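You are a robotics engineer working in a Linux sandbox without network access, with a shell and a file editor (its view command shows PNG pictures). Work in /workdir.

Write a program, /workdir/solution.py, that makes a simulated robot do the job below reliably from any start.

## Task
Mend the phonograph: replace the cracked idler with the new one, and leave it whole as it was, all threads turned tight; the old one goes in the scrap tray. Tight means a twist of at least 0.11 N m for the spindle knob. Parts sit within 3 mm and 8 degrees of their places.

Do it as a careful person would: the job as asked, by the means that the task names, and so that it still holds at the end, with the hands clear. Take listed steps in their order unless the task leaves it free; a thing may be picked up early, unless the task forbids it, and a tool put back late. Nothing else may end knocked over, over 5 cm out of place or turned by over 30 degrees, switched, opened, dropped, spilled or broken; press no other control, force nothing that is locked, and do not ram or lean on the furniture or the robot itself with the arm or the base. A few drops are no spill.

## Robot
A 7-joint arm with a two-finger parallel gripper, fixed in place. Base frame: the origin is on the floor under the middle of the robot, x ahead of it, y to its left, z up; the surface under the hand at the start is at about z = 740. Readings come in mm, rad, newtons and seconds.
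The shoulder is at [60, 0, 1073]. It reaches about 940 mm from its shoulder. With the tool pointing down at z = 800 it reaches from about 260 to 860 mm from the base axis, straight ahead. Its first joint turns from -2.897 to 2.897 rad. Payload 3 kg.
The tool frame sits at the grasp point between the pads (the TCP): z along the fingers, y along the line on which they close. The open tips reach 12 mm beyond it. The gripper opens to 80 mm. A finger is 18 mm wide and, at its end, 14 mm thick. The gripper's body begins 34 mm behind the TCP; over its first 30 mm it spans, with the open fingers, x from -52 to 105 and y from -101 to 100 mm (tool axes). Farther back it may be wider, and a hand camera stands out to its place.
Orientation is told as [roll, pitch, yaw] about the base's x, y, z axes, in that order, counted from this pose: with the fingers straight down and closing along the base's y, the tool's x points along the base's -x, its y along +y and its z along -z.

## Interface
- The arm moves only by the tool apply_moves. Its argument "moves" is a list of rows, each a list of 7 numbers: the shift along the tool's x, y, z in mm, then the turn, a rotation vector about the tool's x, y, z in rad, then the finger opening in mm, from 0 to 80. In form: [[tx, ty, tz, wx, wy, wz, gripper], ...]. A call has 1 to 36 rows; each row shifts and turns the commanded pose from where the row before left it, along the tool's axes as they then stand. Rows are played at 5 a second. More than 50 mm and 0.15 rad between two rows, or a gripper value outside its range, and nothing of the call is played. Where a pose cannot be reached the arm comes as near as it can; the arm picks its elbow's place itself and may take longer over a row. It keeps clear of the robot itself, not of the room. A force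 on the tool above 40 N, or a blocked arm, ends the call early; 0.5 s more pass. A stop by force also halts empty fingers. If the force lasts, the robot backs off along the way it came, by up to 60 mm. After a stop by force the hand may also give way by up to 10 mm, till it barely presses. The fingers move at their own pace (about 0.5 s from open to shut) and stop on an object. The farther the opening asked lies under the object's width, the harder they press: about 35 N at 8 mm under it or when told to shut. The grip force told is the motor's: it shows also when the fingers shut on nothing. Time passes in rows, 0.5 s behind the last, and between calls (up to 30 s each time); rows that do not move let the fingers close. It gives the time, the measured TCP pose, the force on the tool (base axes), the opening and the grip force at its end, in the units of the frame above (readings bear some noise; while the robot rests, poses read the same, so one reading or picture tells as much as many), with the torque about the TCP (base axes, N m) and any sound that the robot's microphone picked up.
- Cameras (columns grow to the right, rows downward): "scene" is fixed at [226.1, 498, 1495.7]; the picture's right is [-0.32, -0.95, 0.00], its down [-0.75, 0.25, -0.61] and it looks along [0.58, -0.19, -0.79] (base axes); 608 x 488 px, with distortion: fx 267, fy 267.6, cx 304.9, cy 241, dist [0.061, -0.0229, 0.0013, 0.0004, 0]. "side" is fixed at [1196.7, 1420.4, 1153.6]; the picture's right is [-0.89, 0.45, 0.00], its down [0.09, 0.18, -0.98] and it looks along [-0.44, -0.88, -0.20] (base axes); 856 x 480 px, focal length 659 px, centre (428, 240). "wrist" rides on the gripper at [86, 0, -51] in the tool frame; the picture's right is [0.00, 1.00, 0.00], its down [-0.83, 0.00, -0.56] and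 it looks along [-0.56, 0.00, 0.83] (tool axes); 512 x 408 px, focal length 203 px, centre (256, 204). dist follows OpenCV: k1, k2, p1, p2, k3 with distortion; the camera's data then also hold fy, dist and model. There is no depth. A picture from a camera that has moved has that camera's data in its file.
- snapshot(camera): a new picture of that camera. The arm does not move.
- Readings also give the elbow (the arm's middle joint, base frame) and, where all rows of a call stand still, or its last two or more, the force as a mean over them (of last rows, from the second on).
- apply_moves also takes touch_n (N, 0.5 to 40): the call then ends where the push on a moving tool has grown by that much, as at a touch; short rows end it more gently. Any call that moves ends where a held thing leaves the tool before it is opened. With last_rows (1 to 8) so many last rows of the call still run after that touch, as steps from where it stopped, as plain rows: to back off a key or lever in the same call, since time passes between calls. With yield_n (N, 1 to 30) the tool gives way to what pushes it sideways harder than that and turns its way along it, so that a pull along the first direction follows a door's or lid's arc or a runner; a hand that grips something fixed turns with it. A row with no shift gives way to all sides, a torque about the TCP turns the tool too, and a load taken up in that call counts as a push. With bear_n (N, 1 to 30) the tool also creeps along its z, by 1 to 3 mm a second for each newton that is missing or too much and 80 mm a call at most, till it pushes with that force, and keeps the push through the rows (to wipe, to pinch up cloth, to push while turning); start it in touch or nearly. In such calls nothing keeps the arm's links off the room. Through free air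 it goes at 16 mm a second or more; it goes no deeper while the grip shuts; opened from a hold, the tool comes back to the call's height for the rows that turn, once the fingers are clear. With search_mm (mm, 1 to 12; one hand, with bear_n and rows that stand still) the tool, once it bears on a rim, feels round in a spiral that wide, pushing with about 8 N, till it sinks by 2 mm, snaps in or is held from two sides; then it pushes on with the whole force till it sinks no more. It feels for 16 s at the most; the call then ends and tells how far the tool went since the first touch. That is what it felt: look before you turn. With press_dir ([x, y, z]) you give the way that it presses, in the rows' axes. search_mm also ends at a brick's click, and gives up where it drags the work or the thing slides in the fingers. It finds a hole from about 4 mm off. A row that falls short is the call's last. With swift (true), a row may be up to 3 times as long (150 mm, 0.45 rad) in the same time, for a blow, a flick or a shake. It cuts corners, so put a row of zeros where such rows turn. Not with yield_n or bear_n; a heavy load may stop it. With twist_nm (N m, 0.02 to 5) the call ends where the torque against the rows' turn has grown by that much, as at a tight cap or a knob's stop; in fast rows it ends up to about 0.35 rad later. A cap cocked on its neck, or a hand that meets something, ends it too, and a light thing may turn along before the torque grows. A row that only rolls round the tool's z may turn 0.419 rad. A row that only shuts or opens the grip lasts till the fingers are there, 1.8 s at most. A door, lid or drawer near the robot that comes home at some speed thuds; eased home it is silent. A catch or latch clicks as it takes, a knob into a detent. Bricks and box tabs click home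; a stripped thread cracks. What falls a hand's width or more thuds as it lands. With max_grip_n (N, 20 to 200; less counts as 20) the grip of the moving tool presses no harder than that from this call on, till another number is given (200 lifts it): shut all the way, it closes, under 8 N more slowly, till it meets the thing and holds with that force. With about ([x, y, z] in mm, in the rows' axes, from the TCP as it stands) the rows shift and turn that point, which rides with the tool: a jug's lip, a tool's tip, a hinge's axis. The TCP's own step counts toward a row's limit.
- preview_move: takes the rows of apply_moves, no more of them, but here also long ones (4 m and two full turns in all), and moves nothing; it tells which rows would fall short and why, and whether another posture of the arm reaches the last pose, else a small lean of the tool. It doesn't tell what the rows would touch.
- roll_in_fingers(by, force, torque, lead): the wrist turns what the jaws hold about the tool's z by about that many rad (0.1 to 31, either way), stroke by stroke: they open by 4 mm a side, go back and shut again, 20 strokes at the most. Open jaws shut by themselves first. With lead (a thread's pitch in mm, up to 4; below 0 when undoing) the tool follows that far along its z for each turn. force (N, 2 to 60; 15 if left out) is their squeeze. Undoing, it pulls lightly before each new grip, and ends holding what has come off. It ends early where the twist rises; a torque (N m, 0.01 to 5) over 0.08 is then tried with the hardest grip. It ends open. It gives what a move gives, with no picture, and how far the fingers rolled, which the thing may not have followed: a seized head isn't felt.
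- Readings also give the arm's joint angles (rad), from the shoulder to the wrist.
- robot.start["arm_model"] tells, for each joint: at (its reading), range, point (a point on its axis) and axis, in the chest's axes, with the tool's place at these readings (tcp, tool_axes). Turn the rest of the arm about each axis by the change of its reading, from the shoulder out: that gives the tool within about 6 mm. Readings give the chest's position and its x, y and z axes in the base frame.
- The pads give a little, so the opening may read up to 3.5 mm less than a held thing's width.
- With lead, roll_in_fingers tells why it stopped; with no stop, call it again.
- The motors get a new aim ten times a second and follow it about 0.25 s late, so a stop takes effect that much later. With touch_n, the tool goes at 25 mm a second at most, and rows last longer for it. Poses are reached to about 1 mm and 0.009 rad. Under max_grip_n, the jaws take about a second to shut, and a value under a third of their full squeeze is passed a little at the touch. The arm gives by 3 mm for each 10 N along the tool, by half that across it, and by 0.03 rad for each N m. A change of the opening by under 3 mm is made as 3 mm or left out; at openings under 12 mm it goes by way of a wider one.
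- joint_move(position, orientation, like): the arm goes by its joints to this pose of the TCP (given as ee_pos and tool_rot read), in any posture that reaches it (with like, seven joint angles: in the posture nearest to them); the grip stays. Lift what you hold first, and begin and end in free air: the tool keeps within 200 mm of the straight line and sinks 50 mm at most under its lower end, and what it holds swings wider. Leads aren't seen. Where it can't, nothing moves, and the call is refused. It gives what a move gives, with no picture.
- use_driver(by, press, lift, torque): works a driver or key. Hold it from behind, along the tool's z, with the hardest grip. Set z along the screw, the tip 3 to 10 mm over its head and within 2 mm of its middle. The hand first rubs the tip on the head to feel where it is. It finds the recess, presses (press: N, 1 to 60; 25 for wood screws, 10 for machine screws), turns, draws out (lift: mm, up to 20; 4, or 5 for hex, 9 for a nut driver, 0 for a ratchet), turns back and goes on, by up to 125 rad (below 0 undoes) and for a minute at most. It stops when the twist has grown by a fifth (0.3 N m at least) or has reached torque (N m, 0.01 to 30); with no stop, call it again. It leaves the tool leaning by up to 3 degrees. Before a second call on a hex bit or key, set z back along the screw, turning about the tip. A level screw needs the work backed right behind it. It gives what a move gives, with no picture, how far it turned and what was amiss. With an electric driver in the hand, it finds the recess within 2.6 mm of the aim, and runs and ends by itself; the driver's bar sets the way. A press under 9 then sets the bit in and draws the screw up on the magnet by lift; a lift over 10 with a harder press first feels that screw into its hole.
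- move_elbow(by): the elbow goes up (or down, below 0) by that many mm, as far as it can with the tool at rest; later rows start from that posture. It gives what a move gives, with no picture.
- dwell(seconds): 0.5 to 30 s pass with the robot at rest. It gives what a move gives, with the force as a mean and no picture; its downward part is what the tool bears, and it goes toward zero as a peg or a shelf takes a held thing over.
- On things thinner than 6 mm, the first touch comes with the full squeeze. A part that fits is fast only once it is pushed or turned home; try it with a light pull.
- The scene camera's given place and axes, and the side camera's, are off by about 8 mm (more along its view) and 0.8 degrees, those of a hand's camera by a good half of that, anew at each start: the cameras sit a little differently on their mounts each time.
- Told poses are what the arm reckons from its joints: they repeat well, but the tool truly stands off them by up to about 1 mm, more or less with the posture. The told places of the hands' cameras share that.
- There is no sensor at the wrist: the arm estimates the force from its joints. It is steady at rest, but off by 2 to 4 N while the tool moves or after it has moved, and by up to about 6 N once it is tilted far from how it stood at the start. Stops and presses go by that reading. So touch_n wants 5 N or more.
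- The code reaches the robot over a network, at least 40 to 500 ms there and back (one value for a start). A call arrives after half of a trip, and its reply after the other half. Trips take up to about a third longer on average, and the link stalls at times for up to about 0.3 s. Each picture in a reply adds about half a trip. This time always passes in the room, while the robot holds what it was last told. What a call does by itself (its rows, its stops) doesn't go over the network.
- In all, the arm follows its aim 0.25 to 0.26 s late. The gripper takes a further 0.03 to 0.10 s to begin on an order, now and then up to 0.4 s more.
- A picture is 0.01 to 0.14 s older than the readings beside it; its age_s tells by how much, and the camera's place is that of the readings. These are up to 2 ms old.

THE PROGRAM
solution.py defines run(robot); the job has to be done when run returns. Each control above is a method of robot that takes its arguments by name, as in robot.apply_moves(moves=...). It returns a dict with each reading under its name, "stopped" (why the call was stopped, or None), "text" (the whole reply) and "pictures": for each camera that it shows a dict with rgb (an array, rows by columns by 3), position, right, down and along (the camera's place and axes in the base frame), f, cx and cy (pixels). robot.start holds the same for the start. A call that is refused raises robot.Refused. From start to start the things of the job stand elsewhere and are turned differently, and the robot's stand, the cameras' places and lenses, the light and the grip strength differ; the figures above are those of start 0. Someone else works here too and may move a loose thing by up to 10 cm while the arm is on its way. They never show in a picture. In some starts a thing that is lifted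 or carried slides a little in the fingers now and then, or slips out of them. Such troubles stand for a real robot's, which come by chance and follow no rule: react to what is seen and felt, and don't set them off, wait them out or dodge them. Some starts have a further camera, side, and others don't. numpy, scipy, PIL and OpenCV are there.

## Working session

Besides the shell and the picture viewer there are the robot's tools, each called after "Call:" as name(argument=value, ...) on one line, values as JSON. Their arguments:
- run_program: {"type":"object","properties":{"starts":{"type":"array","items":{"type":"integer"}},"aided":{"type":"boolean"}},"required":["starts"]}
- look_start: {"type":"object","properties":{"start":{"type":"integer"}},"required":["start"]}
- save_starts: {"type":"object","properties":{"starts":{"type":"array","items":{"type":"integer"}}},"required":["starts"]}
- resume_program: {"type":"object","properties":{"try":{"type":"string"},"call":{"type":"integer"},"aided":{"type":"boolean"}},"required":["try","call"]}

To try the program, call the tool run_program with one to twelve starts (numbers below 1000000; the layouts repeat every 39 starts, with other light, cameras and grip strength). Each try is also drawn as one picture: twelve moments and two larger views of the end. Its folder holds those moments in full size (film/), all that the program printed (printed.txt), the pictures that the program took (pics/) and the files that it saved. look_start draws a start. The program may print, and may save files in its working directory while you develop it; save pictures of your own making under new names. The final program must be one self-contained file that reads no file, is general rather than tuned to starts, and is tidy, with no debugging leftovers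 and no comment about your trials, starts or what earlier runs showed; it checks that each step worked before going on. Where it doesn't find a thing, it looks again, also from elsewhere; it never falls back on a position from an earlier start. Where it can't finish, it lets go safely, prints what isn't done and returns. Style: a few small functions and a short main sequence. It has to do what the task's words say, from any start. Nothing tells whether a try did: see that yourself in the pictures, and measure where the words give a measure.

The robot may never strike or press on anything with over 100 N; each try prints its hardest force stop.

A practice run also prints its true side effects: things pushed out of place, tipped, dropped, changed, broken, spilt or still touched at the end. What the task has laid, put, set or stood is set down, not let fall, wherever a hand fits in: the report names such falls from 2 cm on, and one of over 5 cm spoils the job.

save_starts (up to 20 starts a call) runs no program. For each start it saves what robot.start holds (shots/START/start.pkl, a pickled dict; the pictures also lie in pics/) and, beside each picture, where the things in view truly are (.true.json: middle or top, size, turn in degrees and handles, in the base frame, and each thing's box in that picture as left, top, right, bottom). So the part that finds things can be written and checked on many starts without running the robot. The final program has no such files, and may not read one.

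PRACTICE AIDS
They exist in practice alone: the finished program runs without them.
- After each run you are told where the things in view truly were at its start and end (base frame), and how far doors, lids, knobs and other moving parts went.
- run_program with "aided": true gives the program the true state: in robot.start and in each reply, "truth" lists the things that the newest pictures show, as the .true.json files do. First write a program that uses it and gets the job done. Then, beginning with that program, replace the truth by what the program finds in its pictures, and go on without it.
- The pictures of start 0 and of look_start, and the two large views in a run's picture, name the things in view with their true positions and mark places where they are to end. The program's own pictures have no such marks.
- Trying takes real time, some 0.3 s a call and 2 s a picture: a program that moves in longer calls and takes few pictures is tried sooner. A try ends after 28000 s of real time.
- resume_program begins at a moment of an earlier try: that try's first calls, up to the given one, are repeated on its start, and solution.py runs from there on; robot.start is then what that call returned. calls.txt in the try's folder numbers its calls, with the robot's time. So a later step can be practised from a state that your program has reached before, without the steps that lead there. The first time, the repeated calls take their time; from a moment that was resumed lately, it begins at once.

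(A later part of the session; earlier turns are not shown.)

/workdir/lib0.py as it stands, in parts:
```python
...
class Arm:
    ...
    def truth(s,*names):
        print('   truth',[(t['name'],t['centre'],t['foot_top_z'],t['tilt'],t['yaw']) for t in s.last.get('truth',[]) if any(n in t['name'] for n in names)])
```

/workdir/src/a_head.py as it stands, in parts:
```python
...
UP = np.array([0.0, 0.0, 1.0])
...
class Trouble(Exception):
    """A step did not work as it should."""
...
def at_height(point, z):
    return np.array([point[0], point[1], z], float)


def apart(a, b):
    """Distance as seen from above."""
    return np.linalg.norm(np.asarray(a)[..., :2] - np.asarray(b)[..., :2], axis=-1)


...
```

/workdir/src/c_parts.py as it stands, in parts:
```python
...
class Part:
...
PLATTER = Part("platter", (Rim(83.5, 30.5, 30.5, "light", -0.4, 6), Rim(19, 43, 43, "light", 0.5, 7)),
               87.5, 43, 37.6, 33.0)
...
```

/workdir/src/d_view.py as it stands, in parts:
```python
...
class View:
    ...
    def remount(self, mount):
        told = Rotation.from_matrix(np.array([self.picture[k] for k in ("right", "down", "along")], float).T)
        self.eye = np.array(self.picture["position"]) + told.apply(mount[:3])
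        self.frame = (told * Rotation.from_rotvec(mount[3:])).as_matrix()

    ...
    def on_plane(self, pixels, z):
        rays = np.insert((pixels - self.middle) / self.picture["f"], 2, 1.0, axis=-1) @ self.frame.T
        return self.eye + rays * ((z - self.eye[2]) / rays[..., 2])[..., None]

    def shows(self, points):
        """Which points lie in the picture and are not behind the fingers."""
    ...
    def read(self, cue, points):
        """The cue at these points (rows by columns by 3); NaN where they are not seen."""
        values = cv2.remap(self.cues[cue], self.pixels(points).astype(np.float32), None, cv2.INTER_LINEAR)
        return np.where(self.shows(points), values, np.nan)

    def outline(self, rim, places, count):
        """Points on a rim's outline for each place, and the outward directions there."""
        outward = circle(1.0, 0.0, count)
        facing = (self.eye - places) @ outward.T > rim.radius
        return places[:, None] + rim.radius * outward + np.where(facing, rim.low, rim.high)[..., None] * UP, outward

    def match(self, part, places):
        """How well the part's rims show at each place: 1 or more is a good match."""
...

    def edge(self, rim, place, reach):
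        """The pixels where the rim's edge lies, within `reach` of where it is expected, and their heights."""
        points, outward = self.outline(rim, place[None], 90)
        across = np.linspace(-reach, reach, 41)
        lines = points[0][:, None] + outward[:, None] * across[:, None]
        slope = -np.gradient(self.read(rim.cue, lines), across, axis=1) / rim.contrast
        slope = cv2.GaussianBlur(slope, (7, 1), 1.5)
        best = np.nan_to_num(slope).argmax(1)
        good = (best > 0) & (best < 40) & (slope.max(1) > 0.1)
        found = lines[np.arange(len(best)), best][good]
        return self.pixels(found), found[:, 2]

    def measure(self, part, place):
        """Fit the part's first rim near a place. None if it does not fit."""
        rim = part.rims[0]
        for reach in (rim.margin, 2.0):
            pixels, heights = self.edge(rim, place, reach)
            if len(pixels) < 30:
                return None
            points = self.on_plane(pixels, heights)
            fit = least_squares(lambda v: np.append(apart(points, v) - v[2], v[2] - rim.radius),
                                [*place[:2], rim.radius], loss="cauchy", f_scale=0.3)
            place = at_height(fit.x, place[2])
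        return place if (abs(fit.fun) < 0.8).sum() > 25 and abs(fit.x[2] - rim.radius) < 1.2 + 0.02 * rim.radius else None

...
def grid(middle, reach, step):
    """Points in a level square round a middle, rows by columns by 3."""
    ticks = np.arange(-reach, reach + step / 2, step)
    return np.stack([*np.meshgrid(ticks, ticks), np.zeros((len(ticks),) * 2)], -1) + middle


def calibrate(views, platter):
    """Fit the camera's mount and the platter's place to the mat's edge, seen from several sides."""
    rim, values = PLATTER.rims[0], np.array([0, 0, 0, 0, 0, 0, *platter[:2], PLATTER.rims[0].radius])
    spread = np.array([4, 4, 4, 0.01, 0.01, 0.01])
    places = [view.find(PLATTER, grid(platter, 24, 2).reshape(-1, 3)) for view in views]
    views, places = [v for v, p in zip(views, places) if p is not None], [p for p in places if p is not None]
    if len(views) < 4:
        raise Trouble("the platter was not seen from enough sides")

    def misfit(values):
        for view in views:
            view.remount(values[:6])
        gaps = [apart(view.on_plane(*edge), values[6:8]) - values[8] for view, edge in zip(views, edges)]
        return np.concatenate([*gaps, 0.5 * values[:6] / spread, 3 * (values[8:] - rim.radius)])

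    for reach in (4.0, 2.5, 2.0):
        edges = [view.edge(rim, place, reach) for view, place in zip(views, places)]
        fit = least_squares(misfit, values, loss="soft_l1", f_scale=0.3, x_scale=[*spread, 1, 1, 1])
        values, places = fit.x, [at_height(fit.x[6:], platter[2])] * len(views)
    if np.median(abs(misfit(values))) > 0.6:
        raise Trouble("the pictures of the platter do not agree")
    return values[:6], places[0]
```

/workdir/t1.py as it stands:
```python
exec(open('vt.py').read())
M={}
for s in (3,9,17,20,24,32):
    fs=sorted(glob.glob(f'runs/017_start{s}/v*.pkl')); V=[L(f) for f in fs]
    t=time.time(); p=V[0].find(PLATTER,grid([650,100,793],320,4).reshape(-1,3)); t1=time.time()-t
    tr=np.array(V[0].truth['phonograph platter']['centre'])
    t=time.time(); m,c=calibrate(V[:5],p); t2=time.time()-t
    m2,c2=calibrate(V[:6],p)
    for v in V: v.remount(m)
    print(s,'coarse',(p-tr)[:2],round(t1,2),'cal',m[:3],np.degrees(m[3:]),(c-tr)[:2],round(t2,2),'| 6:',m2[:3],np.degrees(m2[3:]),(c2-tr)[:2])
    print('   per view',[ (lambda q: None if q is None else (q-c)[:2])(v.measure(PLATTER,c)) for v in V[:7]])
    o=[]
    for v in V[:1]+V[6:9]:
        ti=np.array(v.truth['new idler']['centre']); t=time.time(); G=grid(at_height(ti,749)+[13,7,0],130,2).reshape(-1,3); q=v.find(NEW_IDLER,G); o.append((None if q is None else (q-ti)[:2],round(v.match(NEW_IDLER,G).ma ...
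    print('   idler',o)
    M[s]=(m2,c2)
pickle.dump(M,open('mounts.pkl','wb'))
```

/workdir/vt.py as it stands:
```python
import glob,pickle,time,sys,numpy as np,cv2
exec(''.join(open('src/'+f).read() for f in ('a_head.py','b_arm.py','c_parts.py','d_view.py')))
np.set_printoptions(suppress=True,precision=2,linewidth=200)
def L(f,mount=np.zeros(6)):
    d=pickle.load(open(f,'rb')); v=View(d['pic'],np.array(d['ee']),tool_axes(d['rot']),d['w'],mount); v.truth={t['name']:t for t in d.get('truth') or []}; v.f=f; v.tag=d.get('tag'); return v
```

```bash
cd /workdir && cat > t2.py <<'EOF'
exec(open('vt.py').read())
for s in (3,9,17,20,24,32):
    fs=sorted(glob.glob(f'runs/017_start{s}/v*.pkl')); V=[L(f) for f in fs]
    tr=at_height(V[0].truth['phonograph platter']['centre'],793)
    for v in V[:6]:
        G=grid(tr,24,2).reshape(-1,3)
        o=[]
        for rim in PLATTER.rims:
            sc=v.match(Part('x',(rim,),1,1),G); o.append((round(sc.max(),2),(G[sc.argmax()]-tr)[:2]))
        sc=v.match(PLATTER,G); b=G[sc.argmax()]
        print(s,o,round(sc.max(),2),(b-tr)[:2],v.shows(b+30*UP),len(v.edge(PLATTER.rims[0],b,6)[0]),v.measure(PLATTER,b))
EOF
python3 t2.py
```

```text
3 [(np.float64(2.17), array([0., 2.])), (np.float64(2.81), array([2., 2.]))] 2.17 [0. 2.] True 90 [728.69 143.03 793.  ]
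3 [(np.float64(2.76), array([-2.,  0.])), (np.float64(3.32), array([-2.,  0.]))] 2.76 [-2.  0.] True 90 [727.16 141.33 793.  ]
3 [(np.float64(2.55), array([0., 2.])), (np.float64(2.6), array([ 2., 14.]))] 1.76 [-2.  2.] True 78 None
3 [(np.float64(2.65), array([0., 4.])), (np.float64(2.34), array([12., -2.]))] 1.68 [2. 0.] True 58 None
3 [(np.float64(2.17), array([0., 2.])), (np.float64(2.58), array([ -2., -14.]))] 2.07 [2. 0.] True 81 None
3 [(np.float64(2.43), array([2., 0.])), (np.float64(2.82), array([0., 0.]))] 2.18 [0. 0.] True 78 None
9 [(np.float64(2.67), array([2., 4.])), (np.float64(3.34), array([4., 8.]))] 2.67 [2. 4.] True 90 [616.33 257.22 793.  ]
9 [(np.float64(2.86), array([-2.,  2.])), (np.float64(3.41), array([0., 8.]))] 2.86 [-2.  2.] True 90 None
9 [(np.float64(2.23), array([-2.,  4.])), (np.float64(2.79), array([-2., 20.]))] 2.16 [-2.  2.] True 78 None
9 [(np.float64(2.46), array([6., 4.])), (np.float64(2.61), array([22.,  2.]))] 1.09 [8. 4.] True 49 None
9 [(np.float64(1.89), array([ 6., -4.])), (np.float64(2.55), array([  6., -18.]))] 1.61 [ 6. -4.] True 66 None
9 [(np.float64(2.45), array([ 2., -4.])), (np.float64(2.76), array([ 0., -6.]))] 2.11 [ 0. -4.] True 77 None
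17 [(np.float64(2.76), array([ 4., -2.])), (np.float64(2.6), array([8., 2.]))] 2.5 [8. 2.] True 89 [712.67 203.87 793.  ]
17 [(np.float64(3.11), array([2., 4.])), (np.float64(3.28), array([4., 8.]))] 3.04 [2. 6.] True 90 [709.55 209.22 793.  ]
17 [(np.float64(2.6), array([4., 6.])), (np.float64(2.6), array([ 2., 22.]))] 2.4 [ 2. 10.] True 79 [707.62 209.78 793.  ]
17 [(np.float64(2.97), array([4., 2.])), (np.float64(2.44), array([22., -4.]))] 1.94 [2. 2.] True 80 [712.71 204.4  793.  ]
17 [(np.float64(2.39), array([ 0., -4.])), (np.float64(2.7), array([  2., -16.]))] 2.23 [ 4. -8.] True 79 [708.08 198.29 793.  ]
17 [(np.float64(2.91), array([-4., -2.])), (np.float64(3.28), array([-8., -2.]))] 2.76 [-6. -2.] True 77 [702.22 201.28 793.  ]
20 [(np.float64(2.04), array([2., 8.])), (np.float64(2.1), array([12.,  2.]))] 1.89 [0. 8.] True 90 [809.2   36.88 793.  ]
20 [(np.float64(3.08), array([-4.,  8.])), (np.float64(3.14), array([0., 8.]))] 2.99 [-2.  8.] True 89 [806.1   34.24 793.  ]
20 [(np.float64(2.14), array([-8.,  0.])), (np.float64(2.96), array([-4.,  6.]))] 2.13 [-6.  2.] True 79 [803.9  28.2 793. ]
20 [(np.float64(2.46), array([0., 6.])), (np.float64(2.64), array([10.,  0.]))] 1.93 [0. 6.] True 82 [810.3   34.44 793.  ]
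20 [(np.float64(1.78), array([8., 2.])), (np.float64(2.89), array([  4., -12.]))] 1.78 [8. 2.] True 62 [817.04  29.79 793.  ]
20 [(np.float64(2.21), array([ 2., -4.])), (np.float64(3.24), array([-2., -4.]))] 2.21 [ 2. -4.] True 77 [814.07  22.78 793.  ]
24 [(np.float64(2.73), array([-6.,  0.])), (np.float64(2.98), array([0., 2.]))] 2.62 [-4.  0.] True 90 [656.11 195.28 793.  ]
24 [(np.float64(2.82), array([-4., -2.])), (np.float64(3.25), array([-2.,  0.]))] 2.82 [-4. -2.] True 90 [657.12 194.14 793.  ]
24 [(np.float64(2.15), array([-2.,  0.])), (np.float64(2.8), array([ 0., 18.]))] 1.73 [0. 2.] True 60 None
24 [(np.float64(2.61), array([-2.,  2.])), (np.float64(2.47), array([14.,  0.]))] 1.52 [-6.  2.] True 60 None
24 [(np.float64(2.04), array([-2.,  2.])), (np.float64(2.57), array([  0., -14.]))] 1.63 [-2.  0.] True 69 None
24 [(np.float64(2.07), array([0., 2.])), (np.float64(3.35), array([-4.,  0.]))] 2.07 [0. 2.] True 77 None
32 [(np.float64(2.24), array([0., 8.])), (np.float64(3.18), array([2., 6.]))] 2.24 [0. 8.] True 90 [600.54  95.13 793.  ]
32 [(np.float64(2.45), array([-4.,  2.])), (np.float64(2.93), array([0., 6.]))] 2.45 [-4.  2.] True 75 None
32 [(np.float64(0.73), array([-14.,   0.])), (np.float64(2.79), array([-2.,  2.]))] 0.35 [0. 2.] True 39 None
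32 [(np.float64(0.29), array([-4., 14.])), (np.float64(2.56), array([8., 2.]))] 0.19 [ 0. -8.] True 42 None
32 [(np.float64(0.56), array([0., 8.])), (np.float64(2.81), array([ 2., -2.]))] 0.56 [0. 8.] True 46 None
32 [(np.float64(0.83), array([-4., -2.])), (np.float64(3.22), array([ 0., -2.]))] 0.83 [-4. -2.] True 47 None
```

```bash
cd /workdir && python3 - <<'EOF'
s=open('src/d_view.py').read()
a=s.index("    def edge(self"); b=s.index("    def measure(self")
s=s[:a]+'''    def edge(self, rim, place, reach):
        """The pixels of the innermost clear edge within `reach` of the rim, and the rim's heights there."""
        points, outward = self.outline(rim, place[None], 90)
        across = np.linspace(-reach, reach, 41)
        lines = points[0][:, None] + outward[:, None] * across[:, None]
        slope = cv2.GaussianBlur(-np.gradient(self.read(rim.cue, lines), across, axis=1) / rim.contrast, (7, 1), 1.5)
        inner = slope[:, 1:-1]
        peaks = (inner >= slope[:, :-2]) & (inner > slope[:, 2:]) & (inner > np.maximum(0.1, 0.5 * slope.max(1))[:, None])
        found = lines[np.arange(len(lines)), peaks.argmax(1) + 1][peaks.any(1)]
        return self.pixels(found), found[:, 2] - place[2]

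'''+s[b:]
s=s.replace("points = self.on_plane(pixels, heights)","points = self.on_plane(pixels, place[2] + heights)")
a=s.index("def calibrate(")
s=s[:a]+'''def calibrate(views, platter):
    """Fit the camera's mount and the platter's place to the mat's edge, seen from several sides."""
    rim, spread = PLATTER.rims[0], np.array([4, 4, 4, 0.01, 0.01, 0.01])
    values = np.array([0, 0, 0, 0, 0, 0, *platter[:2], rim.radius])
    near = np.concatenate([grid(platter + dz * UP, 21, 3).reshape(-1, 3) for dz in range(-16, 17, 4)])
    mat = Part("mat", (Rim(rim.radius, rim.low, rim.high, rim.cue, rim.contrast, 3.5),), 0, 0)
    places = [near[view.match(mat, near).argmax()] for view in views]

    def misfit(values):
        for view in views:
            view.remount(values[:6])
        gaps = [apart(view.on_plane(pixels, platter[2] + heights), values[6:8]) - values[8]
                for view, (pixels, heights) in zip(views, edges)]
        return np.concatenate([*gaps, 0.5 * values[:6] / spread, 3 * (values[8:] - rim.radius)])

    for reach in (7.0, 5.0, 3.0, 2.0):
        edges = [view.edge(rim, place, reach) for view, place in zip(views, places)]
        fit = least_squares(misfit, values, loss="soft_l1", f_scale=0.3, x_scale=[*spread, 1, 1, 1])
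        values, places = fit.x, [at_height(fit.x[6:], platter[2])] * len(views)
    if (abs(misfit(values)) < 0.6).sum() < 45 * len(views):
        raise Trouble("the pictures of the platter do not agree")
    return values[:6], places[0]


'''
open('src/d_view.py','w').write(s)
EOF
python3 t1.py
```

```text
3 coarse [-0.82  1.84] 0.15 cal [-0.91  1.01  6.95] [-0.03 -0.04 -0.1 ] [0.73 1.01] 0.22 | 6: [-1.03  1.01  6.82] [-0.03 -0.01 -0.19] [0.68 0.95]
   per view [array([ 0.05, -0.1 ]), array([0.07, 0.24]), array([-0.16,  0.05]), array([ 0.03, -0.15]), array([0.02, 0.12]), array([-0.04, -0.27]), array([0.25, 1.59])]
   idler [(array([1.35, 0.61]), np.float64(1.58), 0.28), (array([-0.36, -0.48]), np.float64(2.17), 0.23), (array([0.19, 0.74]), np.float64(2.13), 0.23), (array([-0.  ,  0.65]), np.float64(2.29), 0.19)]
9 coarse [2.59 5.17] 0.11 cal [-4.4  -0.8   4.62] [ 0.21  0.32 -0.45] [ 1.16 -0.01] 0.22 | 6: [-4.43 -0.79  4.54] [ 0.22  0.3  -0.48] [ 1.17 -0.08]
   per view [array([-0.14, -0.01]), array([0.15, 0.3 ]), array([-0.16, -0.07]), array([ 0.2, -0.1]), array([-0.06,  0.15]), array([ 0.07, -0.24]), array([0.99, 1.  ])]
   idler [(array([0.06, 0.77]), np.float64(1.45), 0.19), (array([ 0.03, -0.28]), np.float64(2.02), 0.16), (array([ 0.83, -0.08]), np.float64(2.15), 0.17), (array([1.15, 0.5 ]), np.float64(2.31), 0.14)]
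17 coarse [ 5.46 -0.28] 0.12 cal [-2.81 -4.59 -0.26] [-0.11  0.57 -0.38] [0.04 0.17] 0.22 | 6: [-2.87 -4.63 -0.25] [-0.13  0.6  -0.49] [0.11 0.18]
   per view [array([0.42, 0.02]), array([0.1 , 0.56]), array([ 0.09, -0.08]), array([-0.06,  0.  ]), array([ 0.1 , -0.15]), array([ 0.04, -0.14]), array([1.02, 2.14])]
   idler [(array([-0.3 , -0.54]), np.float64(1.27), 0.34), (array([-0.72, -1.38]), np.float64(2.17), 0.23), (array([0.53, 0.44]), np.float64(2.43), 0.23), (array([0.9 , 0.99]), np.float64(2.61), 0.19)]
20 coarse [-2.    8.74] 0.11 cal [-4.68  3.16 -3.59] [ 0.39 -0.35 -0.47] [-0.11  0.3 ] 0.22 | 6: [-4.66  3.08 -3.69] [ 0.36 -0.34 -0.4 ] [-0.13  0.39]
   per view [array([ 0.4 , -0.09]), array([0.38, 0.23]), array([-0.28, -0.23]), array([0.09, 0.01]), array([-0.02,  0.05]), array([-0.14,  0.25]), None]
   idler [(array([-0.16, -1.8 ]), np.float64(1.34), 0.21), (array([-1.16, -0.9 ]), np.float64(2.14), 0.18), (array([-0.1 ,  0.19]), np.float64(2.06), 0.17), (array([0.39, 0.56]), np.float64(2.41), 0.15)]
24 coarse [-4.99  0.24] 0.12 cal [-1.77  0.12  7.02] [-0.35  0.64 -0.47] [-1.14  0.98] 0.22 | 6: [-1.86  0.25  7.23] [-0.31  0.62 -0.33] [-1.08  0.89]
   per view [array([0.34, 0.06]), array([-0.15,  0.35]), array([ 0.12, -0.17]), array([-0.09, -0.26]), array([0.16, 0.07]), array([ 0.14, -0.62]), array([1.84, 0.77])]
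   idler [(array([-3.24, -0.38]), np.float64(1.61), 0.21), (array([-3.01, -0.58]), np.float64(2.16), 0.17), (array([-1.28,  0.29]), np.float64(2.35), 0.18), (array([-1.25,  0.48]), np.float64(2.6), 0.14)]
32 coarse [0.53 7.87] 0.12 cal [ -1.5    3.29 -11.39] [-0.21 -0.7   0.03] [-0.24  0.31] 0.22 | 6: [ -1.56   3.36 -11.4 ] [-0.21 -0.69  0.04] [-0.18  0.29]
   per view [array([-0.03, -0.1 ]), array([0.02, 0.17]), array([0.03, 0.11]), array([-0.01, -0.18]), array([0.02, 0.06]), array([ 0.31, -0.27]), array([0.32, 2.33])]
   idler [(array([ 1.67, -2.22]), np.float64(1.48), 0.21), (array([ 0.33, -1.07]), np.float64(1.72), 0.17), (array([-0.01, -0.29]), np.float64(2.03), 0.18), (array([0.4 , 0.39]), np.float64(2.32), 0.15)]
```

```bash
cd /workdir; ls; cat src/a_head.py src/b_arm.py
```

```text
armgeo.py
cal0.py
cam.py
collect.py
crop.py
fix0.npy
lib0.py
mont.py
mounts.pkl
pics
runs
shots
solution.py
src
start0
t.py
t1.py
t2.py
tab.py
vm.py
vt.py
"""Mend the phonograph: swap the cracked idler for the new one and close it up again.

Lengths are in mm, angles in rad, all in the robot's base frame. The place of a
part is the middle of its underside.
"""
from dataclasses import dataclass

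import cv2
import numpy as np
from scipy.optimize import least_squares
from scipy.spatial.transform import Rotation

UP = np.array([0.0, 0.0, 1.0])
SHOULDER = np.array([60.0, 0.0, 1073.0])
TIPS = 12.0                 # the finger tips stand out this far beyond the TCP
YAW_SPAN = (-1.9, 3.5)      # yaw that the wrist allows, counted from the arm's bearing
EASY_REACH = 695.0          # shoulder to wrist, with the elbow still well up
FULL_REACH = 716.0


class Trouble(Exception):
    """A step did not work as it should."""


def tool_axes(angles):
    """The tool's axes as columns, for [roll, pitch, yaw]."""
    return Rotation.from_euler("xyz", angles).as_matrix() @ np.diag([-1.0, 1.0, -1.0])


def bearing(point):
    return np.arctan2(point[1], point[0] - SHOULDER[0])


def at_height(point, z):
    return np.array([point[0], point[1], z], float)


def apart(a, b):
    """Distance as seen from above."""
    return np.linalg.norm(np.asarray(a)[..., :2] - np.asarray(b)[..., :2], axis=-1)


def circle(radius, height=0.0, count=48):
    turn = np.linspace(0, 2 * np.pi, count, endpoint=False)
    return np.stack([radius * np.cos(turn), radius * np.sin(turn), np.full(count, height)], 1)


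# ---------------------------------------------------------------- the arm

class Arm:
    """Moves to absolute poses, keeping track of the commanded one."""

    def __init__(self, robot):
        self.robot = robot
        self.reply = robot.start
        self.opening = min(80.0, self.width)
        self.held = None
        self.aim, self.angles = self.position, self.measured_angles()

    @property
    def position(self):
        return np.array(self.reply["ee_pos"], float)

    @property
    def width(self):
        return self.reply["grip_width"]

    def measured_angles(self):
        """Roll, pitch and yaw, the yaw counted through as the wrist has turned."""
        angles = np.array(self.reply["tool_rot"], float)
        wound = bearing(self.position) - self.reply["joint angles"][6]
        angles[2] += 2 * np.pi * np.round((wound - angles[2]) / (2 * np.pi))
        return angles

    def follow(self, gain=1.0):
        """Draw the commanded pose, as it is kept here, toward the measured one."""
        shift, turn = self.position - self.aim, self.measured_angles() - self.angles
        self.aim = self.aim + shift * np.where(abs(shift) > 2.0, 1.0, gain)
        self.angles = self.angles + turn * np.where(abs(turn) > 0.02, 1.0, gain)

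    def play(self, rows, **options):
        """Play rows. True if a touch or a search, as asked for, ended them."""
        self.reply = self.robot.apply_moves(moves=np.array(rows, float).tolist(), **options)
        stop = self.reply["stopped"] or ""
        if "measured one" in stop:
            self.follow()
        if self.held and ("left the tool" in stop or self.width < self.held.width - 4):
            part, self.held = self.held, None
            raise Trouble(f"the {part.name} slipped out of the fingers")
        if stop and not options:
            self.follow()
            raise Trouble(f"the arm was stopped ({stop})")
        return bool(stop)

    def rows_to(self, goal, angles, step):
        shift, turn = goal - self.aim, angles - self.angles
        count = int(max(1, np.ceil(np.linalg.norm(shift) / step), np.ceil(np.linalg.norm(turn) / 0.145)))
        axes = [tool_axes(self.angles + turn * i / count) for i in range(count + 1)]
        self.aim, self.angles = goal, angles
        return [[*(a.T @ shift / count), *Rotation.from_matrix(a.T @ b).as_rotvec(), self.opening]
                for a, b in zip(axes, axes[1:])]

    def move(self, goal, yaw=None, lean=None, opening=None, step=None):
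        """Go straight to a pose through free air; a lean tips the fingers toward the camera's side."""
        if lean is None:
            lean = self.angles[1] if abs(self.angles[1]) > 0.04 else 0.0
        angles = np.array([0.0, lean, self.angles[2] if yaw is None else yaw])
        self.opening = self.opening if opening is None else opening
        for _ in range(2):
            rows = self.rows_to(np.array(goal, float), angles, step or (25 if self.held else 45))
            for first in range(0, len(rows), 36):
                self.play(rows[first:first + 36])
            self.follow(0.3)
            if np.linalg.norm(self.position - goal) < 2.5:
                return
        raise Trouble("a pose is out of reach")

    def rise(self, z, step=None):
        if self.aim[2] < z - 1:
            self.move(at_height(self.aim, z), step=step)

    def feel(self, z, force=6.0, step=5.0):
        """Go straight down or up to height z. True if a touch came first."""
        rows = self.rows_to(at_height(self.aim, z), self.angles, step)
        touched = self.play(rows, touch_n=force)
        if touched:
            self.aim = at_height(self.aim, self.position[2])
        return touched

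    def roll(self, by, rise=0.0, **options):
        """Turn the upright hand about its own axis, anticlockwise from above."""
        count = int(max(1, np.ceil(abs(by) / 0.417)))
        self.aim, self.angles = self.aim + rise * UP, self.angles + by * UP
        return self.play([[0, 0, -rise / count, 0, 0, -by / count, self.opening]] * count, **options)

    def stay(self, rows=1, **options):
        return self.play([[0, 0, 0, 0, 0, 0, self.opening]] * rows, **options)

    def grip(self, opening):
        self.opening = opening
        self.stay()

    def raise_elbow(self):
        self.reply = self.robot.move_elbow(by=100)


def wrist_of(tcp, axes):
    """Where the wrist joint is for a pose of the tool."""
    outward = np.array([np.cos(bearing(tcp)), np.sin(bearing(tcp)), -0.5])
    outward -= (outward @ axes[:, 2]) * axes[:, 2]
    return tcp - 207 * axes[:, 2] - 88 * outward / np.linalg.norm(outward)


def hand_clearance(tcp, axes, opening, obstacles):
    """The gap between the hand and the nearest obstacle; obstacles are points on tops."""
    inner = opening / 2
    boxes = np.array([[-10, 10, inner, inner + 15, TIPS],       # x from, to, |y| from, to, z of the underside
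                      [-13, 13, inner, inner + 28, -12],
                      [-24, 24, 0, 102, -34],
                      [-52, 0, 0, 19, -46],
                      [0, 105, 0, 20, -47]])[:, :, None]
    x, y, z = ((obstacles - tcp) @ axes).T
    gaps = np.array([np.maximum(boxes[:, 0] - x, x - boxes[:, 1]),
                     np.maximum(boxes[:, 2] - abs(y), abs(y) - boxes[:, 3]), z - boxes[:, 4]])
    return (np.linalg.norm(np.maximum(gaps, 0), axis=0) + np.minimum(gaps.max(0), 0)).min()
```

```bash
cd /workdir; cat src/c_parts.py src/d_view.py src/dbg.py; cat vt.py t1.py
```

```text
# ---------------------------------------------------------------- the parts

@dataclass(frozen=True)
class Rim:
    """A round edge of a part, across which a colour cue changes by about `contrast` (inside minus outside)."""
    radius: float
    low: float
    high: float
    cue: str
    contrast: float
    margin: float = 3.0


@dataclass(frozen=True)
class Part:
    name: str
    rims: tuple             # the first one is used for measuring
    radius: float
    height: float
    width: float = 0.0      # what the grip reads on it
    hold: float = 1.5       # finger tips above its underside


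KNOB = Part("spindle knob", (Rim(13.8, 0, 15.5, "light", 0.4, 4),), 14, 16, 27.0, 3.5)
PLATTER = Part("platter", (Rim(83.5, 30.5, 30.5, "light", -0.4, 6), Rim(19, 43, 43, "light", 0.5, 7)),
               87.5, 43, 37.6, 33.0)
CAP = Part("idler cap", (Rim(7.5, 0, 10.5, "red", 0.3),), 7.5, 10.5, 14.0)
OLD_IDLER = Part("cracked idler", (Rim(14.8, 9, 9, "light", -0.4), Rim(14.8, 9, 9, "warm", -0.05)), 22, 9, 42.3)
NEW_IDLER = Part("new idler", (Rim(14.9, 9, 9, "light", 0.6), Rim(14.9, 9, 9, "warm", 0.15),
                               Rim(22, 0, 9, "light", -0.3)), 22, 9, 42.3)
POST_FOOT = Part("idler post", (Rim(7.5, 0, 4, "warm", 0.3, 2.5),), 7.5, 4)
SPINDLE_FOOT = Part("spindle", (Rim(12, 0, 4, "warm", 0.3),), 12, 4)


# ---------------------------------------------------------------- seeing

class View:
    """A picture of the hand camera. `mount` corrects the camera's told place and axes."""

    def __init__(self, picture, tcp, axes, opening, mount):
        self.picture, self.tcp, self.axes, self.opening = picture, tcp, axes, opening
        r, g, b = cv2.split(cv2.GaussianBlur(picture["rgb"].astype(np.float32), (0, 0), 0.7))
        self.cues = {"light": np.log((r + g) / 2 + 8), "red": (r - g) / (r + g + 20), "warm": (r - b) / (r + b + 20)}
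        self.middle = np.array([picture["cx"], picture["cy"]]) - 0.5
        self.remount(mount)

    def remount(self, mount):
        told = Rotation.from_matrix(np.array([self.picture[k] for k in ("right", "down", "along")], float).T)
        self.eye = np.array(self.picture["position"]) + told.apply(mount[:3])
        self.frame = (told * Rotation.from_rotvec(mount[3:])).as_matrix()

    def pixels(self, points):
        local = (points - self.eye) @ self.frame
        return local[..., :2] / np.maximum(local[..., 2:], 1.0) * self.picture["f"] + self.middle

    def on_plane(self, pixels, z):
        rays = np.insert((pixels - self.middle) / self.picture["f"], 2, 1.0, axis=-1) @ self.frame.T
        return self.eye + rays * ((z - self.eye[2]) / rays[..., 2])[..., None]

    def shows(self, points):
        """Which points lie in the picture and are not behind the fingers."""
        eye, local = (self.eye - self.tcp) @ self.axes, (points - self.tcp) @ self.axes
        share = (eye[0] - 12) / np.maximum(eye[0] - local[..., :1], 1e-6)
        _, y, z = np.moveaxis(eye + (local - eye) * share, -1, 0)
        hidden = (share[..., 0] < 1) & (z < TIPS + 4) & ((abs(y) > self.opening / 2 - 6) | (z < -15))
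        size = np.array(self.picture["rgb"].shape[1::-1])
        return ~hidden & (abs(self.pixels(points) - size / 2) < size / 2 - 3).all(-1)

    def read(self, cue, points):
        """The cue at these points (rows by columns by 3); NaN where they are not seen."""
        values = cv2.remap(self.cues[cue], self.pixels(points).astype(np.float32), None, cv2.INTER_LINEAR)
        return np.where(self.shows(points), values, np.nan)

    def outline(self, rim, places, count):
        """Points on a rim's outline for each place, and the outward directions there."""
        outward = circle(1.0, 0.0, count)
        facing = (self.eye - places) @ outward.T > rim.radius
        return places[:, None] + rim.radius * outward + np.where(facing, rim.low, rim.high)[..., None] * UP, outward

    def match(self, part, places):
        """How well the part's rims show at each place: 1 or more is a good match."""
        scores = np.full(len(places), np.inf)
        for rim in part.rims:
            alive = np.flatnonzero(scores > 0.2)
            for batch in np.array_split(alive, len(alive) // 8000 + 1) if len(alive) else []:
                points, outward = self.outline(rim, places[batch], 20)
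                step = self.read(rim.cue, points - rim.margin * outward) - self.read(rim.cue, points + rim.margin * outward)
                step = np.sort(np.nan_to_num(step / rim.contrast), axis=1)
                scores[batch] = np.minimum(scores[batch], (step[:, 4] + step[:, 8]) / 2)
        return scores

    def edge(self, rim, place, reach):
        """The pixels of the innermost clear edge within `reach` of the rim, and the rim's heights there."""
        points, outward = self.outline(rim, place[None], 90)
        across = np.linspace(-reach, reach, 41)
        lines = points[0][:, None] + outward[:, None] * across[:, None]
        slope = cv2.GaussianBlur(-np.gradient(self.read(rim.cue, lines), across, axis=1) / rim.contrast, (7, 1), 1.5)
        inner = slope[:, 1:-1]
        peaks = (inner >= slope[:, :-2]) & (inner > slope[:, 2:]) & (inner > np.maximum(0.1, 0.5 * slope.max(1))[:, None])
        found = lines[np.arange(len(lines)), peaks.argmax(1) + 1][peaks.any(1)]
        return self.pixels(found), found[:, 2] - place[2]

    def measure(self, part, place):
        """Fit the part's first rim near a place. None if it does not fit."""
        rim = part.rims[0]
        for reach in (rim.margin, 2.0):
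            pixels, heights = self.edge(rim, place, reach)
            if len(pixels) < 30:
                return None
            points = self.on_plane(pixels, place[2] + heights)
            fit = least_squares(lambda v: np.append(apart(points, v) - v[2], v[2] - rim.radius),
                                [*place[:2], rim.radius], loss="cauchy", f_scale=0.3)
            place = at_height(fit.x, place[2])
        return place if (abs(fit.fun) < 0.8).sum() > 25 and abs(fit.x[2] - rim.radius) < 1.2 + 0.02 * rim.radius else None

    def find(self, part, places):
        """The part's place, searched among these. None if it is not there."""
        places = places[self.shows(places + part.rims[0].high * UP)]
        scores = self.match(part, places)
        return self.measure(part, places[scores.argmax()]) if len(places) and scores.max() > 0.6 else None


def grid(middle, reach, step):
    """Points in a level square round a middle, rows by columns by 3."""
    ticks = np.arange(-reach, reach + step / 2, step)
    return np.stack([*np.meshgrid(ticks, ticks), np.zeros((len(ticks),) * 2)], -1) + middle


def calibrate(views, platter):
    """Fit the camera's mount and the platter's place to the mat's edge, seen from several sides."""
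    rim, spread = PLATTER.rims[0], np.array([4, 4, 4, 0.01, 0.01, 0.01])
    values = np.array([0, 0, 0, 0, 0, 0, *platter[:2], rim.radius])
    near = np.concatenate([grid(platter + dz * UP, 21, 3).reshape(-1, 3) for dz in range(-16, 17, 4)])
    mat = Part("mat", (Rim(rim.radius, rim.low, rim.high, rim.cue, rim.contrast, 3.5),), 0, 0)
    places = [near[view.match(mat, near).argmax()] for view in views]

    def misfit(values):
        for view in views:
            view.remount(values[:6])
        gaps = [apart(view.on_plane(pixels, platter[2] + heights), values[6:8]) - values[8]
                for view, (pixels, heights) in zip(views, edges)]
        return np.concatenate([*gaps, 0.5 * values[:6] / spread, 3 * (values[8:] - rim.radius)])

    for reach in (7.0, 5.0, 3.0, 2.0):
        edges = [view.edge(rim, place, reach) for view, place in zip(views, places)]
        fit = least_squares(misfit, values, loss="soft_l1", f_scale=0.3, x_scale=[*spread, 1, 1, 1])
        values, places = fit.x, [at_height(fit.x[6:], platter[2])] * len(views)
    if (abs(misfit(values)) < 0.6).sum() < 45 * len(views):
        raise Trouble("the pictures of the platter do not agree")
    return values[:6], places[0]


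# ---- development logging (not part of the final program)
import pickle as _pk
class Logged:
    def __init__(s, robot):
        s.r=robot; s.start=robot.start; s.Refused=robot.Refused; s.n=0; s.last=robot.start; s.truth={}
        s.note(robot.start)
    def note(s,r):
        for t in r.get('truth') or []: s.truth[t['name']]=t
    def __getattr__(s,name):
        def call(**kw):
            import sys
            r=getattr(s.r,name)(**kw); s.n+=1; s.note(r)
            f=sys._getframe(1); st=[]
            while f and f.f_code.co_name!='run' and len(st)<7: st.append(f.f_code.co_name); f=f.f_back
            tag='/'.join(x for x in st[::-1] if x not in('play',))
            if name=='snapshot':
                _pk.dump(dict(pic=r['pictures'][kw['camera']],ee=s.last['ee_pos'],rot=s.last['tool_rot'],w=s.last['grip_width'],truth=r.get('truth'),tag=tag),open('v%03d.pkl'%s.n,'wb'))
                print(s.n,tag,'snapshot'); return r
            s.last=l=r
            known=('clock','ee_pos','tool_rot','wrist_force','moment','grip_width','finger_force','joint a','elbow','joints allow','chest','mean force')
            o={k:v for k,v in kw.items() if k!='moves'}
            print(s.n,tag,o or '','t',l['clock'],'p',l['ee_pos'],'r',l['tool_rot'],'F',l.get('mean force',l['wrist_force']),'Mz',l['moment'][2],'w',l['grip_width'],l['finger_force'],'q',[round(l['joint angles'][i],2) for i in(2,6)],'el',int(l['elbow'][2]),[x.replace('the force on the tool changed by as much as was asked; the commanded pose now lies on the row\'s line, as far along as the tool got','TOUCH') for x in l['text'].split('\n') if not x.startswith(known)] or '')
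            return r
        return call
import glob,pickle,time,sys,numpy as np,cv2
exec(''.join(open('src/'+f).read() for f in ('a_head.py','b_arm.py','c_parts.py','d_view.py')))
np.set_printoptions(suppress=True,precision=2,linewidth=200)
def L(f,mount=np.zeros(6)):
    d=pickle.load(open(f,'rb')); v=View(d['pic'],np.array(d['ee']),tool_axes(d['rot']),d['w'],mount); v.truth={t['name']:t for t in d.get('truth') or []}; v.f=f; v.tag=d.get('tag'); return v
exec(open('vt.py').read())
M={}
for s in (3,9,17,20,24,32):
    fs=sorted(glob.glob(f'runs/017_start{s}/v*.pkl')); V=[L(f) for f in fs]
    t=time.time(); p=V[0].find(PLATTER,grid([650,100,793],320,4).reshape(-1,3)); t1=time.time()-t
    tr=np.array(V[0].truth['phonograph platter']['centre'])
    t=time.time(); m,c=calibrate(V[:5],p); t2=time.time()-t
    m2,c2=calibrate(V[:6],p)
    for v in V: v.remount(m)
    print(s,'coarse',(p-tr)[:2],round(t1,2),'cal',m[:3],np.degrees(m[3:]),(c-tr)[:2],round(t2,2),'| 6:',m2[:3],np.degrees(m2[3:]),(c2-tr)[:2])
    print('   per view',[ (lambda q: None if q is None else (q-c)[:2])(v.measure(PLATTER,c)) for v in V[:7]])
    o=[]
    for v in V[:1]+V[6:9]:
        ti=np.array(v.truth['new idler']['centre']); t=time.time(); G=grid(at_height(ti,749)+[13,7,0],130,2).reshape(-1,3); q=v.find(NEW_IDLER,G); o.append((None if q is None else (q-ti)[:2],round(v.match(NEW_IDLER,G).max(),2),round(time.time()-t,2)))
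    print('   idler',o)
    M[s]=(m2,c2)
pickle.dump(M,open('mounts.pkl','wb'))
```

```bash
cd /workdir; ls src; cat src/collect.py; cat vm.py armgeo.py; ls runs | tail -40; nproc
```

```text
a_head.py
b_arm.py
c_parts.py
d_view.py
dbg.py
import sys,cv2,numpy as np,pickle
out=sys.argv[1]; cols=int(sys.argv[2]); sc=float(sys.argv[3]); fs=sys.argv[4:]
ims=[]
for f in fs:
    i=pickle.load(open(f,'rb'))['pic']['rgb'][:,:,::-1].copy()
    i=cv2.resize(i,None,fx=sc,fy=sc,interpolation=cv2.INTER_CUBIC if sc>1 else cv2.INTER_AREA)
    cv2.putText(i,f.split('start')[-1][:-4],(4,i.shape[0]-8),0,.5,(255,0,255),2); ims.append(i)
while len(ims)%cols: ims.append(ims[0]*0)
cv2.imwrite(out,np.vstack([np.hstack(ims[i:i+cols]) for i in range(0,len(ims),cols)]))
import numpy as np
from lib0 import ori
S=np.array([60,0,1073.])
def wrist(p,R,elbow):
    z=R[:,2]; f=p-207*z
    w=f-88*np.array([1,0,0.])
    for i in range(20):
        # wrist offset is normal to tool z, in the plane of tool z and forearm axis
        u=w-elbow; u/=np.linalg.norm(u); n=(elbow-S)-((elbow-S)@u)*u; n/=np.linalg.norm(n)
        ax=u*np.cos(.2116)-n*np.sin(.2116)
        d=ax-(ax@z)*z; d/=np.linalg.norm(d); w=f-88*d
    return w,ax
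def leaf(B):
    t=np.linspace(0,1,40)[:,None,None]; y=np.linspace(-210,210,85)[None,:,None]
    P=np.array([B[0]-320,B[1],1005])*(1-t)+np.array([B[0]-172,B[1],745])*t+y*np.array([0,1,0]); return P.reshape(-1,3)
def dist(w,ax,B):
    P=leaf(B); s=np.clip((w-P)@ax,0,384); D=np.linalg.norm(P-(w-s[:,None]*ax),axis=1); k=D.argmin(); return round(D[k]),round(s[k])
def solve(p,R,sw=0):
    az=np.arctan2(p[1],p[0]-60); el=S+[200*np.cos(az),200*np.sin(az),250]
    for i in range(30):
        w,ax=wrist(p,R,el); d=np.linalg.norm(w-S); u=(w-S)/d
        c=(326.6**2+d*d-392.8**2)/(2*326.6*d)
        if c>1: c=1
        n=np.array([0,0,1.])-u[2]*u; n/=np.linalg.norm(n); n=n*np.cos(sw)+np.cross(n,u)*np.sin(sw)
        el=S+326.6*(u*c+n*max(1e-3,np.sqrt(1-c*c)))
    return w,ax,el,d
if __name__=='__main__':
    B=(637,275)
    for tag,p,a,el in [('contact 009',[580.1,189.6,804.2],[0,.379,-3.072],[258,97,1314]),('tray ok',[597.8,605.6,769.9],[0,.272,-2.538],[294,222,1123]),('idler ok',[666.2,486,762.4],[0,0,-2.308],[333,175,1108]),('far idler ok',[686.8,554.8,764.6],[0,.38,-2.403],[325,190,1090]),('009 before',[580.8,189.3,821],[0,.382,-3.072],[249,88,1324])]:
        w,ax=wrist(np.array(p),ori(a),np.array(el,float)); print(tag,np.round(w),round(np.linalg.norm(w-el)),dist(w,ax,B))
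    for B in ((637,275),(687,225),(737,175),(737,125),(787,75),(637,125)):
        for name,off,z in (('idler',(30,210),763),('tray',(-40,330),768),('tray near',(-48,318),768)):
            p=np.array([B[0]+off[0],B[1]+off[1],z],float); az=np.arctan2(p[1],p[0]-60); o=[]
            for l in (0,.1,.2,.3,.4,.5):
                w,ax,el,d=solve(p,ori([0,l,az+np.pi])); o.append((round(d),round(el[2]),dist(w,ax,B)[0]))
            print(B,name,o)
003_start0
004_start0
005_start0
006_start0
007_start0
008_start0
009_start0
010_start0
011_start0
012_start0
013_start0
014_start0
015_start0
016_start0
017_start17
017_start20
017_start24
017_start3
017_start32
017_start9
2cat: src/collect.py: No such file or directory
```

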